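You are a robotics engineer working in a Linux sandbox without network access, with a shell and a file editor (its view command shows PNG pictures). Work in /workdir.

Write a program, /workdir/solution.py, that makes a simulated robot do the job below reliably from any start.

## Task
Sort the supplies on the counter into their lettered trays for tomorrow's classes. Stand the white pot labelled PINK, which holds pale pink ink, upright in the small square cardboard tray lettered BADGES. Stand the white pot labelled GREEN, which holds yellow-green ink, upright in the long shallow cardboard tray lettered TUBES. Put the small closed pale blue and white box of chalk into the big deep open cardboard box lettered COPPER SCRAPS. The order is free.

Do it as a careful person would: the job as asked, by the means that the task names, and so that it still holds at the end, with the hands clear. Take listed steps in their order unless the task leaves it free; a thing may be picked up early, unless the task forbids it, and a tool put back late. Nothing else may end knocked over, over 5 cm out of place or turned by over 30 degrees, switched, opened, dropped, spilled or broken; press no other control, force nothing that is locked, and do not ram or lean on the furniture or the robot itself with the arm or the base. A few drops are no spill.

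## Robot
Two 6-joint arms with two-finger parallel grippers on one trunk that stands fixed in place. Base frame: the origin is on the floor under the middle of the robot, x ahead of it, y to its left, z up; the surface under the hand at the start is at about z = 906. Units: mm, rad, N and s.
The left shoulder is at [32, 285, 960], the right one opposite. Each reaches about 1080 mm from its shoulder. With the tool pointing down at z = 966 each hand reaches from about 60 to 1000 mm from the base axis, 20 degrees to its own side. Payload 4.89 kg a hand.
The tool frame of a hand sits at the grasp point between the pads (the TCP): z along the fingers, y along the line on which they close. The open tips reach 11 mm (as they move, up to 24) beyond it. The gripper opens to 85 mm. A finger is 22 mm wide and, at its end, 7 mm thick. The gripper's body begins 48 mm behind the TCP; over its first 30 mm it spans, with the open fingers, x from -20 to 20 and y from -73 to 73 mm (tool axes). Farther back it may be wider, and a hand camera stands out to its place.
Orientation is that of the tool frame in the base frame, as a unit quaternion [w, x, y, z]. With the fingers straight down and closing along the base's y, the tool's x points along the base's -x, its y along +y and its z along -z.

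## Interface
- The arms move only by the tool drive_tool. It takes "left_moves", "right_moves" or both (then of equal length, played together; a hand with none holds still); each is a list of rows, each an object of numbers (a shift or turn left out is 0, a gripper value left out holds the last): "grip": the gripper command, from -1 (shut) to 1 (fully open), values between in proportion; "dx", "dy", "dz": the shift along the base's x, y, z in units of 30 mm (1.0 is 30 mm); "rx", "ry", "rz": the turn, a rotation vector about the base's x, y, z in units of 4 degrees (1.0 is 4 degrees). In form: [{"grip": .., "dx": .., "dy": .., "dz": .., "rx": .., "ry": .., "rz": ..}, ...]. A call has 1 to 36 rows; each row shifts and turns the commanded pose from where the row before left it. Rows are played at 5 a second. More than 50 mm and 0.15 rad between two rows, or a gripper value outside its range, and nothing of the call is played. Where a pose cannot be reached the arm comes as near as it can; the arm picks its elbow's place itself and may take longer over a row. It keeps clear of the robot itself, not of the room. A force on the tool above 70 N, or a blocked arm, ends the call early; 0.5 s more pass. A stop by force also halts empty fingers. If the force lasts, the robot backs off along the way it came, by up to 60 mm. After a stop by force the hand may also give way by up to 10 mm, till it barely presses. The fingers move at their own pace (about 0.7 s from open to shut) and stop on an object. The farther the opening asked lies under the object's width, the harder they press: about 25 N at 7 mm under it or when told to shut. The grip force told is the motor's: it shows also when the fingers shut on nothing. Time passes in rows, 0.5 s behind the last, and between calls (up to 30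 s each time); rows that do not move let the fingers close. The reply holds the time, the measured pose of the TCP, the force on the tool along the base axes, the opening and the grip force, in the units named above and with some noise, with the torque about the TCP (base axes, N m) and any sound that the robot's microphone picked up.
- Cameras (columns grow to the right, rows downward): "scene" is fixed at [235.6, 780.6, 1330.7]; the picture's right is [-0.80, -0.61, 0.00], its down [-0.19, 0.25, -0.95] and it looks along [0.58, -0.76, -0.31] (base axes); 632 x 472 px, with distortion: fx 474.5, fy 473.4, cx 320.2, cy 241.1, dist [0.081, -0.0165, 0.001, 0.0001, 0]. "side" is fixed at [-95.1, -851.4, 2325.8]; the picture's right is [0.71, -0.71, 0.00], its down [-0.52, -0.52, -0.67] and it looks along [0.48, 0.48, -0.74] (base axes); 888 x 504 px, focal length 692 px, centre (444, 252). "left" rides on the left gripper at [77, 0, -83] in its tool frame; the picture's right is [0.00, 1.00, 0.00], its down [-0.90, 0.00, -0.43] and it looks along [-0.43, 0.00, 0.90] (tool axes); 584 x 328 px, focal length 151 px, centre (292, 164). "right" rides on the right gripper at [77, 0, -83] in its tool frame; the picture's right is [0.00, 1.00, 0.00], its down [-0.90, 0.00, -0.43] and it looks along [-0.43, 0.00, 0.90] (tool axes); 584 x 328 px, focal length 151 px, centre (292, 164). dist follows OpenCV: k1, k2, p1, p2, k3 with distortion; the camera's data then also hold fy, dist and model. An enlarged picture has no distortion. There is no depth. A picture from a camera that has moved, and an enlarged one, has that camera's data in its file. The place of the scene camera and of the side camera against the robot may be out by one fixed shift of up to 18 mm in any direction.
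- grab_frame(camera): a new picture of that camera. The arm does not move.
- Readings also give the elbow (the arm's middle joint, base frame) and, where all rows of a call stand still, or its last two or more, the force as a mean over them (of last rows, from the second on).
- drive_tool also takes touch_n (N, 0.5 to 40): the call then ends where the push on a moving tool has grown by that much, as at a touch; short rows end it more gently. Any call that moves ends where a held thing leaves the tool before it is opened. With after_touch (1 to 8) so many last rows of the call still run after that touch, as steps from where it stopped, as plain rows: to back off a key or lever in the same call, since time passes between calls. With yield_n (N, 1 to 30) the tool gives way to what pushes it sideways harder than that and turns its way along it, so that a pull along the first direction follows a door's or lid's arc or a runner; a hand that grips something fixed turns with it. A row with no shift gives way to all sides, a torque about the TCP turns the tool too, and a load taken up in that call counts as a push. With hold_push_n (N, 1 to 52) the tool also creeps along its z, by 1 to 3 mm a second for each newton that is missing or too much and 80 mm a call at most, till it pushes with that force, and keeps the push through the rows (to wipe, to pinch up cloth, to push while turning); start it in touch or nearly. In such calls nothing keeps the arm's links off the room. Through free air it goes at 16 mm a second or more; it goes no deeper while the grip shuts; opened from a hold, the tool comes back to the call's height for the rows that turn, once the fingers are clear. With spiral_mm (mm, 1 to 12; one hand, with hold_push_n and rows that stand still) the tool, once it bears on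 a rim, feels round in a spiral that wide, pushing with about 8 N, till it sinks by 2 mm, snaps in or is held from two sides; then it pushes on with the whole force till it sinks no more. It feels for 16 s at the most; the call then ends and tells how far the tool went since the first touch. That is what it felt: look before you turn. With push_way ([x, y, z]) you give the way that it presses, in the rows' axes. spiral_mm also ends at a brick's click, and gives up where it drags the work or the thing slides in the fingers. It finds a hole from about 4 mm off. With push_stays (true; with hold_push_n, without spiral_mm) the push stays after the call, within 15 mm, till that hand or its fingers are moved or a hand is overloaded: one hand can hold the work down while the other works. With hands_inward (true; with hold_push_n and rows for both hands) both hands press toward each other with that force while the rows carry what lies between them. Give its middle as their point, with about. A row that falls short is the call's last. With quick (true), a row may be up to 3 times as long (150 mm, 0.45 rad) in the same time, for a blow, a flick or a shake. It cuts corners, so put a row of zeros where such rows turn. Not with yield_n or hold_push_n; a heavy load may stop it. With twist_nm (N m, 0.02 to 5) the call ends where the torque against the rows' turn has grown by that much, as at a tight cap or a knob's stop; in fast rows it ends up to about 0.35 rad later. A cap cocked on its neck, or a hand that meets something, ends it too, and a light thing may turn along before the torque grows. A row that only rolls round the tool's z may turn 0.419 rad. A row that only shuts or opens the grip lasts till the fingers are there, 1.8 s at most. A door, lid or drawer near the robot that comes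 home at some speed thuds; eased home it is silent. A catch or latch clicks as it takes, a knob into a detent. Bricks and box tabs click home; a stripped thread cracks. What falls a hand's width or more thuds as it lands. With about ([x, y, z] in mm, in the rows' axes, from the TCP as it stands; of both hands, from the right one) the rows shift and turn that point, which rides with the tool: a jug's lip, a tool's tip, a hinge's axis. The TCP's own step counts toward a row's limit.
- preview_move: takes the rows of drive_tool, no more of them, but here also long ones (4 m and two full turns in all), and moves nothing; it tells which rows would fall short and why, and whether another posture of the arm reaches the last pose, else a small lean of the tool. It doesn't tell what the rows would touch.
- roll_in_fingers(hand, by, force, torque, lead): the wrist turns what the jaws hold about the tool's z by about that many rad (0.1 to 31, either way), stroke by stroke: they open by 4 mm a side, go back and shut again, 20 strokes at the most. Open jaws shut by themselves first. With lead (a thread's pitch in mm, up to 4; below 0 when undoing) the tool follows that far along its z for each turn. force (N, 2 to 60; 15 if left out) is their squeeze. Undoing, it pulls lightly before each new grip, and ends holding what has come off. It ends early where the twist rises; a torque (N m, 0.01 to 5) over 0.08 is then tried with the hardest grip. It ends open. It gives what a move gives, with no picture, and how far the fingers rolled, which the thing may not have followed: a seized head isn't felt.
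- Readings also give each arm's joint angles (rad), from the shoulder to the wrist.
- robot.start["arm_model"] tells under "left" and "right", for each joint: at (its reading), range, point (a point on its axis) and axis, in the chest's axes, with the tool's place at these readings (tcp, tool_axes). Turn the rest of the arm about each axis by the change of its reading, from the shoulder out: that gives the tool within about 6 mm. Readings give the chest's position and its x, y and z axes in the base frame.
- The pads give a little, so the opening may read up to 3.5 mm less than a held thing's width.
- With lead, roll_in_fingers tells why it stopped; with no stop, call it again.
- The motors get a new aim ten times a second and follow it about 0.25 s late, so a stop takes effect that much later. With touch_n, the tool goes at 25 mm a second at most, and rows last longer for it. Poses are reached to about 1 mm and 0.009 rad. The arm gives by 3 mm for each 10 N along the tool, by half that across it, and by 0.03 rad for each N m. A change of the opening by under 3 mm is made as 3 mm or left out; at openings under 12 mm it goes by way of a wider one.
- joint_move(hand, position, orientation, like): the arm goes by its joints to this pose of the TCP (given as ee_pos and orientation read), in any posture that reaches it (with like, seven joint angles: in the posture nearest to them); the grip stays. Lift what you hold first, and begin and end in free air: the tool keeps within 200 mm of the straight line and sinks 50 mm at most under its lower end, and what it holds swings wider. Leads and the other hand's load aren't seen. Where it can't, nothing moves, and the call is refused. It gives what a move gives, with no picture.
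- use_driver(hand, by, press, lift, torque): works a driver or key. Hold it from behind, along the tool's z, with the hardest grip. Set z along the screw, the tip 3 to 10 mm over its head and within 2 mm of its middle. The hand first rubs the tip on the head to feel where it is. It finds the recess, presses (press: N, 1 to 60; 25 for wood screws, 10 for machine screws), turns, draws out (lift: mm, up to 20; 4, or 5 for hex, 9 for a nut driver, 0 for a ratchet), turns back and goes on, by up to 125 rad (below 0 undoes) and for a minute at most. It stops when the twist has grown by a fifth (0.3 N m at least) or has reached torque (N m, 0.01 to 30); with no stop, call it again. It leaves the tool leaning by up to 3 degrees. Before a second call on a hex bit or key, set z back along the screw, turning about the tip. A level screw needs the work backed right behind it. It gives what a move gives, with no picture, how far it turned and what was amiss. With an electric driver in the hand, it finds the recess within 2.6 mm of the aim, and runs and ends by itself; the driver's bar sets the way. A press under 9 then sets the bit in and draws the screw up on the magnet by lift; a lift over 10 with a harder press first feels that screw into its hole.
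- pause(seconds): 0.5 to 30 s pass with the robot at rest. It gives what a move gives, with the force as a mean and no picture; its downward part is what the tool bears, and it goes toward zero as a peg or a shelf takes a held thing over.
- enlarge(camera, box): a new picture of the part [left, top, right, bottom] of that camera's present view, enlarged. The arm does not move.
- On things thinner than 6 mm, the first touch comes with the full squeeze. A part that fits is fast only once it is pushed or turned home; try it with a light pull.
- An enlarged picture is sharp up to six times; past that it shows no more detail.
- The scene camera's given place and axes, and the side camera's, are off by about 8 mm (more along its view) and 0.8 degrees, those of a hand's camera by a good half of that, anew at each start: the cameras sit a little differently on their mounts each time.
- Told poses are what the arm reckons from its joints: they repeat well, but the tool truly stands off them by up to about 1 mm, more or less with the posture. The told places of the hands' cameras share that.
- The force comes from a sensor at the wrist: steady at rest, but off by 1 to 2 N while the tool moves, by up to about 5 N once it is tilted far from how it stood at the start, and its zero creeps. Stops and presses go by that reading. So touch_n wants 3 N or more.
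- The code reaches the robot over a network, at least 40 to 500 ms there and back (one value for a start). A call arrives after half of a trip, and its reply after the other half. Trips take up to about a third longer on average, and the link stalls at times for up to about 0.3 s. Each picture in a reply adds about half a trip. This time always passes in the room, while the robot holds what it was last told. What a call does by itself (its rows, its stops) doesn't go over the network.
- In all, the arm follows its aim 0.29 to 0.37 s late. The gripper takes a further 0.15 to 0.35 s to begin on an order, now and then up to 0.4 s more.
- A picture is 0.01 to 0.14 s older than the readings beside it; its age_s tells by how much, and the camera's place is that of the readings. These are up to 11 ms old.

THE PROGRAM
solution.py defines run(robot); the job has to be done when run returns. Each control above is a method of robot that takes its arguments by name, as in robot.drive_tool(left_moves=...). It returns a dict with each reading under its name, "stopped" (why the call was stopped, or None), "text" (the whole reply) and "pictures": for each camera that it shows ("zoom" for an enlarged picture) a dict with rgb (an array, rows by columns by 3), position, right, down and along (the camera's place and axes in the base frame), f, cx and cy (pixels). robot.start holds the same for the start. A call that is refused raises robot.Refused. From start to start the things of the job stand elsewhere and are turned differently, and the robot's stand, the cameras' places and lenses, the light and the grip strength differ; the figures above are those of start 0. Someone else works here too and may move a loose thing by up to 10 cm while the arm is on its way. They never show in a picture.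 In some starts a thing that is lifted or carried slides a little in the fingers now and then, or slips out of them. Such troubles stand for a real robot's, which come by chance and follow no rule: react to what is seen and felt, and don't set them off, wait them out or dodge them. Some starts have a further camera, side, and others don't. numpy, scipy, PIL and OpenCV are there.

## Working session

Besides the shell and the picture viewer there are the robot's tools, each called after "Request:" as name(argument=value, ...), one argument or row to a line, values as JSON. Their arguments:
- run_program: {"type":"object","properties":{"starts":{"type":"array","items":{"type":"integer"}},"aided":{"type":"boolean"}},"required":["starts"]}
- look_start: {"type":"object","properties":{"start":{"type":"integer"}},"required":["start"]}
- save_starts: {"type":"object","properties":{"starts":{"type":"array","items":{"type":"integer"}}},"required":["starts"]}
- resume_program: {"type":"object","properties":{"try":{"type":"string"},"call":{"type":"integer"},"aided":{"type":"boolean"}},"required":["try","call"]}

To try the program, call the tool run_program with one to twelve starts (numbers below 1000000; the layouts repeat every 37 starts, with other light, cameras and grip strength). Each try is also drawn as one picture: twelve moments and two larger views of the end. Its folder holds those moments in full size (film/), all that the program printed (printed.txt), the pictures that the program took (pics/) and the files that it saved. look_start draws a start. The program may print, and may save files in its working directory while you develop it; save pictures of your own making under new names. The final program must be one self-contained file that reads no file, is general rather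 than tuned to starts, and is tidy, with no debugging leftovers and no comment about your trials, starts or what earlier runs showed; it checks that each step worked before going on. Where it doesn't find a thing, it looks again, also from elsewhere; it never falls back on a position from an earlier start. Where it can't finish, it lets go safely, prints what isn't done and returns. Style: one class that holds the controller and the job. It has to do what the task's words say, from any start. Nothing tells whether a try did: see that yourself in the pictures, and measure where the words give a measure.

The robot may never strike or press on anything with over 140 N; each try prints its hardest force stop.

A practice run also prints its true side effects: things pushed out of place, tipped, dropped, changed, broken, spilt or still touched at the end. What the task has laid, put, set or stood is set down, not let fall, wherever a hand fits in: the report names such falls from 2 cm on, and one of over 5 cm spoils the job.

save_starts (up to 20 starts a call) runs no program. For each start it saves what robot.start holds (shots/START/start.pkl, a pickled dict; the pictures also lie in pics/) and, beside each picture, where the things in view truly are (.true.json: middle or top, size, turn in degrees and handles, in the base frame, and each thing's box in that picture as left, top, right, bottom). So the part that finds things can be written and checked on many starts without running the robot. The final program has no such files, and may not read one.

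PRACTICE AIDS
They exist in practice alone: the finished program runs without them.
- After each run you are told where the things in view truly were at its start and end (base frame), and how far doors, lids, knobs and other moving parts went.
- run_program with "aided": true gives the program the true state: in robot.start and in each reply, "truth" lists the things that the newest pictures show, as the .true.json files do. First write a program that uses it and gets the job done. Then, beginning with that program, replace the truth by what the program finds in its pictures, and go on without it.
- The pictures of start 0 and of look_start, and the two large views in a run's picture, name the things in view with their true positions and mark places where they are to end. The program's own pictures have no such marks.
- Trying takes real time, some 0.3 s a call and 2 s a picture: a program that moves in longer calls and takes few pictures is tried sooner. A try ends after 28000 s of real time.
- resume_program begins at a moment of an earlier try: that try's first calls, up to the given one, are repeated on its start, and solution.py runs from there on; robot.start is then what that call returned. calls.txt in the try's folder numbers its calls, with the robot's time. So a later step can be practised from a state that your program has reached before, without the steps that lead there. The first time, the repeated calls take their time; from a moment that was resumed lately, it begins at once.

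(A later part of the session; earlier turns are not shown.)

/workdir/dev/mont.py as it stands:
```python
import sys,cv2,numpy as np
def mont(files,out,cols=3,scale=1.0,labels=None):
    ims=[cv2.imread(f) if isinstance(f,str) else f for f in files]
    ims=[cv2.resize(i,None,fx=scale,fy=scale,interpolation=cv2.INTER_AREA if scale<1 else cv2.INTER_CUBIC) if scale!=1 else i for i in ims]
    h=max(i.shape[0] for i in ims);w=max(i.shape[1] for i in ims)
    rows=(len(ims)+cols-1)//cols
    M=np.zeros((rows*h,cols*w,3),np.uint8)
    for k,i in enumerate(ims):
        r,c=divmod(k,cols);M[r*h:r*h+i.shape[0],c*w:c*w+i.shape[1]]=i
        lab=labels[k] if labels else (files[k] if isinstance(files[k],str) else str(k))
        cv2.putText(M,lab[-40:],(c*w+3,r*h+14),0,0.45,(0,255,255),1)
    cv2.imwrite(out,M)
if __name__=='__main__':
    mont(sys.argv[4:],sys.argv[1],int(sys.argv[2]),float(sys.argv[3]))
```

View /workdir/dev/m1.png

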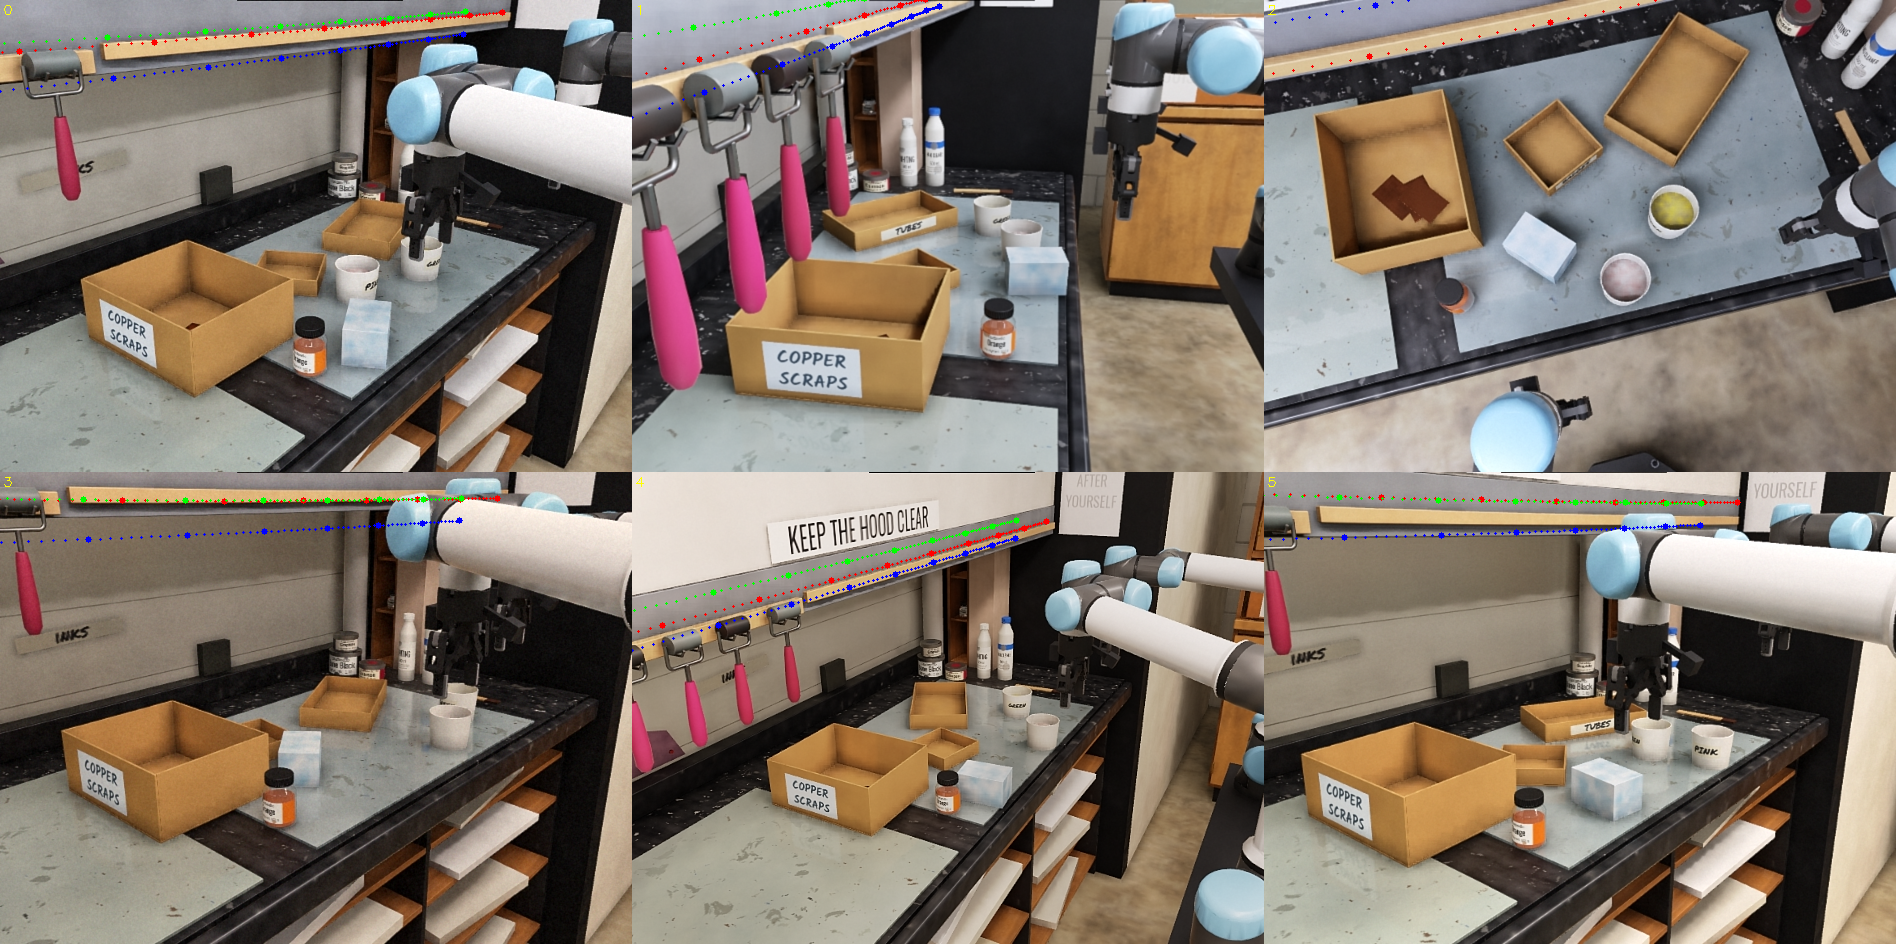

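```bash
cd /workdir; cat > solution.py <<'E'
import numpy as np, pickle, time
from scipy.spatial.transform import Rotation as Rot
DOWN=np.diag([-1.,1,-1])
def axes(q): return Rot.from_euler('ZXY',[q[3],q[5],-q[4]]).as_matrix()@DOWN
class S:
    def __init__(s,robot):
        s.robot=robot;s.r=robot.start
        s.q={h:np.r_[s.r[h+'_ee_pos'],0,0,0] for h in('left','right')}
    def R(s,h): return Rot.from_quat(s.r[h+'_orientation'],scalar_first=True).as_matrix()
    def sync(s,h):
        e=Rot.from_matrix(s.R(h)@DOWN).as_euler('ZXY')
        y=s.q[h][3]+(e[0]-s.q[h][3]+np.pi)%(2*np.pi)-np.pi
        s.q[h]=np.r_[s.r[h+'_ee_pos'],y,-e[2],e[1]]
    def move(s,h,q,step=30,turn=0.09,grip=None,**kw):
        s.sync(h);a=s.q[h];q=np.array(q,float)
        n=int(max(2,np.ceil(1.5*max(np.linalg.norm(q[:3]-a[:3])/step,np.linalg.norm(q[3:]-a[3:])/turn))))
        t=np.linspace(0,1,n+1);t=t*t*(3-2*t);Q=a+(q-a)*t[:,None];rows=[]
        for u,v in zip(Q,Q[1:]):
            d=(v-u)[:3]/30;w=Rot.from_matrix(axes(v)@axes(u).T).as_rotvec(degrees=True)/4
            rows.append(dict(zip(('dx','dy','dz','rx','ry','rz'),map(float,np.r_[d,w]))))
        if grip is not None: rows[0]['grip']=grip/42.5-1
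        for i in range(0,n,36):
            s.r=s.robot.drive_tool(**{h+'_moves':rows[i:i+36]},**kw)
            if s.r['stopped']: print('STOP',s.r['stopped']);break
        s.q[h]=q;s.sync(h);s.log(h,'move err %s'%(s.q[h]-q).round(3))
    def grip(s,h,w):
        s.r=s.robot.drive_tool(**{h+'_moves':[{'grip':w/42.5-1},{},{}]});s.log(h,'grip')
    def log(s,h,m):
        r=s.r;print(r['time'],m,r[h+'_ee_pos'],'F',r[h+'_ft_force'],r.get(h+'_mean force'),'T',r[h+'_wrist_torque'],'o',r[h+'_opening'],r[h+'_grasp_force'],[l for l in r['text'].split('\n') if not l.startswith(('left','right','time','chest'))])
        p=np.array(r[h+'_ee_pos']);print('       ',[(t['name'],t['centre'],t['yaw'],t['tilt'],t['foot_top_z']) for t in r['truth'] if 'centre' in t and np.linalg.norm(t['centre']-p)<110])
    def pics(s,h):
        s.robot.grab_frame(camera=h)
        c=s.robot.start['pictures']['scene'];d=s.q[h][:3]-c['position'];u=c['cx']+c['f']*(d@c['right'])/(d@c['along']);v=c['cy']+c['f']*(d@c['down'])/(d@c['along'])
        s.robot.enlarge(camera='scene',box=[int(max(0,u-80)),int(max(0,v-60)),int(min(632,u+80)),int(min(472,v+60))])
    def pot(s,h,c,g,psi,psi2,th,side):
        def at(c,psi,z): 
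            f=np.array([np.cos(psi),np.sin(psi)]);n=np.array([-f[1],f[0]])
            return np.r_[c[:2]-side*46*n-f*12*np.sin(th),z,psi,th,side*0.075]
        z=986-26+24*np.cos(th)+11*abs(np.sin(th))
        s.move(h,at(c,psi,1100),grip=36);s.move(h,at(c,psi,z+40));s.pics(h)
        s.move(h,at(c,psi,z),touch_n=5);s.grip(h,36);s.grip(h,0);s.pics(h)
        s.move(h,at(c,psi,z+70),step=15);s.r=s.robot.pause(seconds=1);s.log(h,'pause');s.pics(h)
        s.move(h,at(g,psi2,z+70),step=20);s.pics(h)
        s.move(h,at(g,psi2,z+16),step=15)
        s.move(h,at(g,psi2,z-4),step=2,touch_n=3);s.grip(h,0);s.grip(h,30);s.pics(h)
        s.move(h,at(g,psi2,z+60))
def run(robot):
    s=S(robot);T=robot.start['truth']
    pots=[np.array(t['centre']) for t in T if t['name']=='mixing pot']
    top={t['name']:np.array(t['top']) for t in T if 'top' in t}
    ch=[t for t in T if t['name']=='chalk box'][0]
    s.pot('right',pots[0],top['badge box'],0.3,0.4,np.radians(35),1)
    s.move('right',[650,-300,1150,0,0,0])
    s.pot('right',pots[1],top['tube box'],-2.75,-2.75,np.radians(-30),-1)
    s.move('right',[500,-400,1200,0,0,0])
    h='left';psi=np.radians((ch['yaw']+90)%180-90);th=np.radians(20);c=np.array(ch['centre'])
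    s.move(h,[*c[:2],1100,psi,th,0]);s.move(h,[*c[:2],1005,psi,th,0]);s.pics(h)
    s.move(h,[*c[:2],968,psi,th,0],touch_n=5);s.pics(h);s.grip(h,85);s.grip(h,77);s.pics(h)
    s.move(h,[*c[:2],1115,psi,th,0]);s.r=robot.pause(seconds=1);s.log(h,'pause')
    g=top['small cardboard box']
    s.move(h,[*g[:2],1115,0,th,0]);s.pics(h)
    s.move(h,[*g[:2],995,0,th,0]);s.move(h,[*g[:2],965,0,th,0],step=2,touch_n=3);s.grip(h,85);s.pics(h)
    s.move(h,[*g[:2],1115,0,th,0]);s.pics(h)
    s.move(h,[500,300,1200,0,0,0])
E
```

```text
(no output)
```

Request:
run_program(
  starts=[3],
  aided=true,
)

```text
start 3: the program ran to its end; ended at 118 s after 75 calls; force stops 0; side effects: none; picture: runs/003_start3/film.png
truly, at the start (base frame, mm): mixing pot middle [687.0, 11.0, 946.0], turned -112.0 degrees; badge box top [885.0, 37.0, 910.0], turned 93.0 degrees; mixing pot middle [716.0, -371.0, 946.0], turned 41.0 degrees; tube box top [988.0, -316.0, 910.0], turned -172.0 degrees; chalk box middle [647.0, 156.0, 943.0], turned 9.0 degrees; small cardboard box top [950.0, 370.0, 910.0], turned 180.0 degrees; pigment jar middle [705.0, 311.0, 953.0], turned 180.0 degrees
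truly, at the end (base frame, mm): mixing pot middle [885.0, 33.0, 950.0], turned -105.0 degrees; badge box top [885.0, 37.0, 910.0], turned 93.0 degrees; mixing pot middle [989.0, -318.0, 950.0], turned 42.0 degrees; tube box top [988.0, -316.0, 910.0], turned -172.0 degrees; chalk box middle [950.0, 371.0, 952.0], turned 0.0 degrees; small cardboard box top [950.0, 370.0, 910.0], turned 180.0 degrees; pigment jar middle [705.0, 311.0, 953.0], turned 180.0 degrees
 [1054.0, 1130.0])]
96.9 pause [647.0, 156.0, 1115.4] F [0.2, 0.9, -2.3] [0.39, 0.7, -2.29] T [-0.11, 0.03, -0.07] o 79.2 5.8 []
        [('chalk box', [647.0, 157.0, 1091.0], 9.0, 1, [1053.0, 1129.0])]
101.4 move err [-0.2   -0.1   -0.2    0.001 -0.001 -0.004] [949.8, 369.9, 1114.8] F [0.3, 0.6, -2.1] None T [-0.09, 0.05, -0.03] o 79.2 5.1 []
        [('chalk box', [950.0, 370.0, 1091.0], 0.0, 0, [1053.0, 1129.0])]
103.7 move err [-0.3   -0.2    0.     0.002  0.001 -0.002] [949.7, 369.8, 995.0] F [0.3, 0.9, -1.7] None T [-0.12, 0.07, -0.04] o 79.2 5.3 []
        [('chalk box', [950.0, 370.0, 971.0], 0.0, 0, [933.0, 1009.0]), ('small cardboard box', [950.0, 370.0, 968.0], 180.0, 0, [906.0, 1031.0]), ('copper plate', [935.0, 355.0, 912.0], 106.0, 2, [910.0, 915.0]), ('copper plate', [927.0, 346.0, 914.0], 128.0, 2, [912.0, 916.0]), ('copper plate', [947.0, 399.0, 911.0], 125.0, 0, [910.0, 912.0])]
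STOP stopped in row 17 (left hand): the force on the tool changed by as much as was asked; the commanded pose now lies on the row's line, as far along as the tool got
107.7 move err [-3.0e-01  0.0e+00  1.1e+01  1.0e-03  3.0e-03  4.0e-03] [949.7, 370.0, 976.0] F [0.2, 0.6, -1.9] None T [-0.1, 0.04, -0.04] o 79.2 5.6 ["stopped in row 17 (left hand): the force on the tool changed by as much as was asked; the commanded pose now lies on the row's line, as far along as the tool got"]
        [('chalk box', [950.0, 371.0, 952.0], 0.0, 1, [914.0, 990.0]), ('small cardboard box', [950.0, 370.0, 968.0], 180.0, 0, [906.0, 1031.0]), ('copper plate', [935.0, 355.0, 912.0], 106.0, 1, [911.0, 914.0]), ('copper plate', [926.0, 346.0, 914.0], 128.0, 1, [913.0, 915.0]), ('copper plate', [947.0, 399.0, 911.0], 125.0, 0, [910.0, 912.0])]
109.2 grip [949.7, 370.0, 976.0] F [0.2, 0.8, -0.3] [0.31, 0.72, -0.63] T [-0.1, 0.03, -0.04] o 84.8 0.0 []
        [('chalk box', [950.0, 371.0, 952.0], 0.0, 0, [915.0, 990.0]), ('small cardboard box', [950.0, 370.0, 968.0], 180.0, 0, [906.0, 1031.0]), ('copper plate', [935.0, 355.0, 912.0], 106.0, 0, [911.0, 913.0]), ('copper plate', [926.0, 346.0, 914.0], 128.0, 0, [913.0, 915.0]), ('copper plate', [947.0, 399.0, 911.0], 125.0, 0, [910.0, 912.0])]
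111.7 move err [-0.3   -0.2    0.2   -0.004 -0.001  0.003] [949.7, 369.8, 1115.2] F [0.1, 0.7, -0.1] None T [-0.1, 0.03, -0.06] o 84.8 0.2 []
        []
117.6 move err [ 0.6   -0.2    0.    -0.002 -0.     0.   ] [500.6, 299.8, 1200.0] F [0.1, -0.1, -0.1] None T [0.04, 0.03, 0.0] o 84.8 0.1 []
        []
```

```bash
cd /workdir; head -66 runs/003_start3/printed.txt | sed 's/move err \[[^]]*\]/mv/; s/None//; s/stopped in row.*/ST/' | cut -c1-200; python3 dev/mont.py dev/m1.png 4 0.8 $(ls runs/003_start3/pics/*.png | grep -v 000_ | head -20)
```

```text
3.6 mv [694.0, -35.1, 1099.8] F [-1.6, 0.6, -1.3]  T [-0.05, -0.32, -0.06] o 36.4 0.0 []
        []
5.1 mv [694.0, -35.3, 1026.2] F [-1.3, 1.2, -1.0]  T [-0.12, -0.26, -0.09] o 36.4 0.1 []
        [('mixing pot', [687.0, 11.0, 946.0], -112.0, 0, [906.0, 986.0])]
7.8 mv [694.6, -34.7, 986.0] F [-1.3, 1.0, -0.9]  T [-0.12, -0.25, -0.07] o 36.4 0.0 []
        [('mixing pot', [687.0, 11.0, 946.0], -112.0, 0, [906.0, 986.0])]
9.2 grip [694.6, -34.7, 986.1] F [-1.1, 1.1, -1.4] [-1.33, 1.09, -1.26] T [-0.11, -0.27, -0.07] o 36.4 0.1 []
        [('mixing pot', [687.0, 11.0, 946.0], -112.0, 0, [906.0, 986.0])]
11.1 grip [694.7, -34.8, 986.2] F [-1.2, 0.3, -1.0] [-1.07, 0.75, -1.05] T [-0.17, -0.35, -0.05] o 6.4 32.1 []
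        [('mixing pot', [687.0, 9.0, 947.0], -111.0, 1, [906.0, 988.0])]
13.6 mv [694.0, -34.8, 1055.9] F [-0.7, 0.7, -4.7]  T [-0.16, -0.28, -0.06] o 6.4 32.0 []
        [('mixing pot', [686.0, 9.0, 1016.0], -110.0, 1, [975.0, 1058.0])]
15.2 pause [694.1, -34.8, 1056.0] F [-0.7, 0.7, -4.8] [-0.96, 0.7, -4.79] T [-0.16, -0.29, -0.07] o 6.4 32.0 []
        [('mixing pot', [687.0, 9.0, 1016.0], -110.0, 1, [975.0, 1058.0])]
19.4 mv [896.7, -8.5, 1056.0] F [-1.2, 1.0, -4.7]  T [-0.19, -0.34, -0.1] o 6.4 31.4 []
        [('mixing pot', [885.0, 34.0, 1016.0], -105.0, 1, [975.0, 1057.0])]
21.7 mv [896.4, -7.1, 1001.7] F [-0.7, 0.8, -3.7]  T [-0.2, -0.2, -0.06] o 6.4 31.2 []
        [('mixing pot', [884.0, 35.0, 962.0], -104.0, 1, [921.0, 1003.0]), ('badge box', [885.0, 37.0, 926.0], 93.0, 0, [906.0, 946.0])]
STOP ST
24.6 mv [896.7, -8.7, 990.2] F [-1.8, 0.7, -3.1]  T [-0.17, -0.32, -0.08] o 6.4 31.6 ["ST
        [('mixing pot', [884.0, 34.0, 951.0], -104.0, 1, [910.0, 992.0]), ('badge box', [885.0, 37.0, 926.0], 93.0, 0, [906.0, 946.0])]
25.9 grip [896.9, -8.6, 990.2] F [-1.4, 0.9, -4.0] [-1.56, 0.93, -3.67] T [-0.2, -0.31, -0.09] o 6.4 32.0 []
        [('mixing pot', [885.0, 34.0, 951.0], -104.0, 1, [910.0, 992.0]), ('badge box', [885.0, 37.0, 926.0], 93.0, 0, [906.0, 946.0])]
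27.7 grip [896.9, -8.6, 990.2] F [-1.0, 1.0, -1.5] [-1.14, 0.98, -1.96] T [-0.08, -0.25, -0.09] o 30.0 0.1 []
        [('mixing pot', [885.0, 33.0, 950.0], -105.0, 0, [910.0, 990.0]), ('badge box', [885.0, 37.0, 926.0], 93.0, 0, [906.0, 946.0])]
29.3 mv [896.0, -7.5, 1045.7] F [-1.4, 1.3, -1.9]  T [-0.08, -0.33, -0.13] o 30.0 0.0 []
        [('mixing pot', [885.0, 33.0, 950.0], -105.0, 0, [910.0, 990.0])]
34.1 mv [649.9, -300.3, 1150.1] F [0.3, 0.1, -0.3]  T [-0.01, 0.05, 0.0] o 30.0 0.1 []
        []
45.0 mv [728.0, -416.1, 1100.0] F [-1.4, 1.2, -1.3]  T [-0.11, -0.27, -0.1] o 36.0 0.0 []
        []
46.5 mv [728.1, -415.9, 1026.3] F [-1.2, 0.9, -1.0]  T [-0.08, -0.26, -0.06] o 36.0 0.0 []
        [('mixing pot', [716.0, -371.0, 946.0], 41.0, 0, [906.0, 986.0])]
49.2 mv [727.9, -415.9, 986.2] F [-1.1, 1.0, -0.8]  T [-0.1, -0.22, -0.07] o 36.0 0.1 []
        [('mixing pot', [716.0, -371.0, 946.0], 41.0, 0, [906.0, 986.0])]
50.5 grip [727.8, -416.2, 986.3] F [-1.0, 1.1, -0.9] [-0.83, 0.79, -0.72] T [-0.1, -0.22, -0.08] o 36.0 0.0 []
        [('mixing pot', [716.0, -371.0, 946.0], 41.0, 0, [906.0, 986.0])]
52.5 grip [727.7, -416.3, 986.3] F [-1.2, 0.5, -0.2] [-1.02, 0.8, -0.57] T [-0.24, -0.23, -0.05] o 6.4 31.9 []
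        [('mixing pot', [715.0, -374.0, 946.0], 43.0, 0, [906.0, 986.0])]
54.9 mv [727.8, -415.8, 1056.3] F [-0.8, 1.1, -4.8]  T [-0.19, -0.27, -0.09] o 6.4 31.5 []
        [('mixing pot', [716.0, -373.0, 1017.0], 42.0, 1, [976.0, 1057.0])]
56.5 pause [727.8, -415.8, 1056.2] F [-1.0, 1.2, -4.6] [-1.22, 1.08, -4.76] T [-0.21, -0.29, -0.1] o 6.4 31.4 []
        [('mixing pot', [716.0, -373.0, 1016.0], 42.0, 1, [976.0, 1057.0])]
61.8 mv [999.9, -360.8, 1056.2] F [-1.8, 0.4, -4.1]  T [-0.14, -0.37, -0.08] o 6.4 32.2 []
        [('mixing pot', [988.0, -318.0, 1016.0], 42.0, 1, [976.0, 1057.0])]
64.1 mv [1000.2, -360.6, 1002.1] F [-1.2, 0.7, -4.1]  T [-0.16, -0.32, -0.06] o 6.4 31.6 []
        [('mixing pot', [988.0, -317.0, 962.0], 42.0, 1, [921.0, 1003.0]), ('tube box', [988.0, -316.0, 931.0], -172.0, 0, [906.0, 956.0])]
STOP ST
66.9 mv [1000.5, -360.8, 990.5] F [-1.7, 0.7, -3.4]  T [-0.15, -0.29, -0.04] o 6.4 31.9 ["ST
        [('mixing pot', [988.0, -318.0, 951.0], 42.0, 1, [910.0, 991.0]), ('tube box', [988.0, -316.0, 931.0], -172.0, 0, [906.0, 956.0])]
68.2 grip [1000.6, -360.9, 990.5] F [-1.4, 0.7, -4.0] [-1.37, 0.5, -4.06] T [-0.19, -0.3, -0.05] o 6.4 32.0 []
        [('mixing pot', [989.0, -318.0, 951.0], 42.0, 1, [910.0, 991.0]), ('tube box', [988.0, -316.0, 931.0], -172.0, 0, [906.0, 956.0])]
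70.0 grip [1000.6, -360.9, 990.5] F [-1.9, 0.9, -1.6] [-1.65, 0.72, -1.85] T [-0.06, -0.36, -0.09] o 30.0 0.0 []
        [('mixing pot', [989.0, -318.0, 950.0], 42.0, 0, [910.0, 990.0]), ('tube box', [988.0, -316.0, 931.0], -172.0, 0, [906.0, 956.0])]
71.7 mv [999.2, -360.7, 1046.4] F [-1.4, 1.2, -1.7]  T [-0.08, -0.32, -0.12] o 30.0 0.0 []
        [('mixing pot', [989.0, -318.0, 950.0], 42.0, 0, [910.0, 990.0])]
82.5 mv [500.7, -400.2, 1200.1] F [1.1, -0.4, -0.1]  T [0.07, 0.16, -0.01] o 30.0 0.1 []
        []
84.9 mv [646.6, 155.7, 1099.4] F [-0.1, 1.1, 0.3]  T [-0.16, 0.03, -0.06] o 85.3 0.0 []
        []
86.7 mv [647.1, 156.4, 1005.9] F [0.1, 0.6, 0.0]  T [-0.07, 0.02, -0.01] o 85.3 0.0 []
        [('chalk box', [647.0, 156.0, 943.0], 9.0, 0, [906.0, 981.0])]
89.2 mv [646.8, 155.6, 968.2] F [-0.3, 1.0, 0.3]  T [-0.14, -0.01, -0.04] o 85.3 0.1 []
        [('chalk box', [647.0, 156.0, 943.0], 9.0, 0, [906.0, 981.0])]
90.9 grip [646.8, 155.6, 968.2] F [-0.3, 0.9, 0.5] [-0.12, 0.89, 0.35] T [-0.13, 0.01, -0.04] o 85.3 0.0 []
        [('chalk box', [647.0, 156.0, 943.0], 9.0, 0, [906.0, 981.0])]
```

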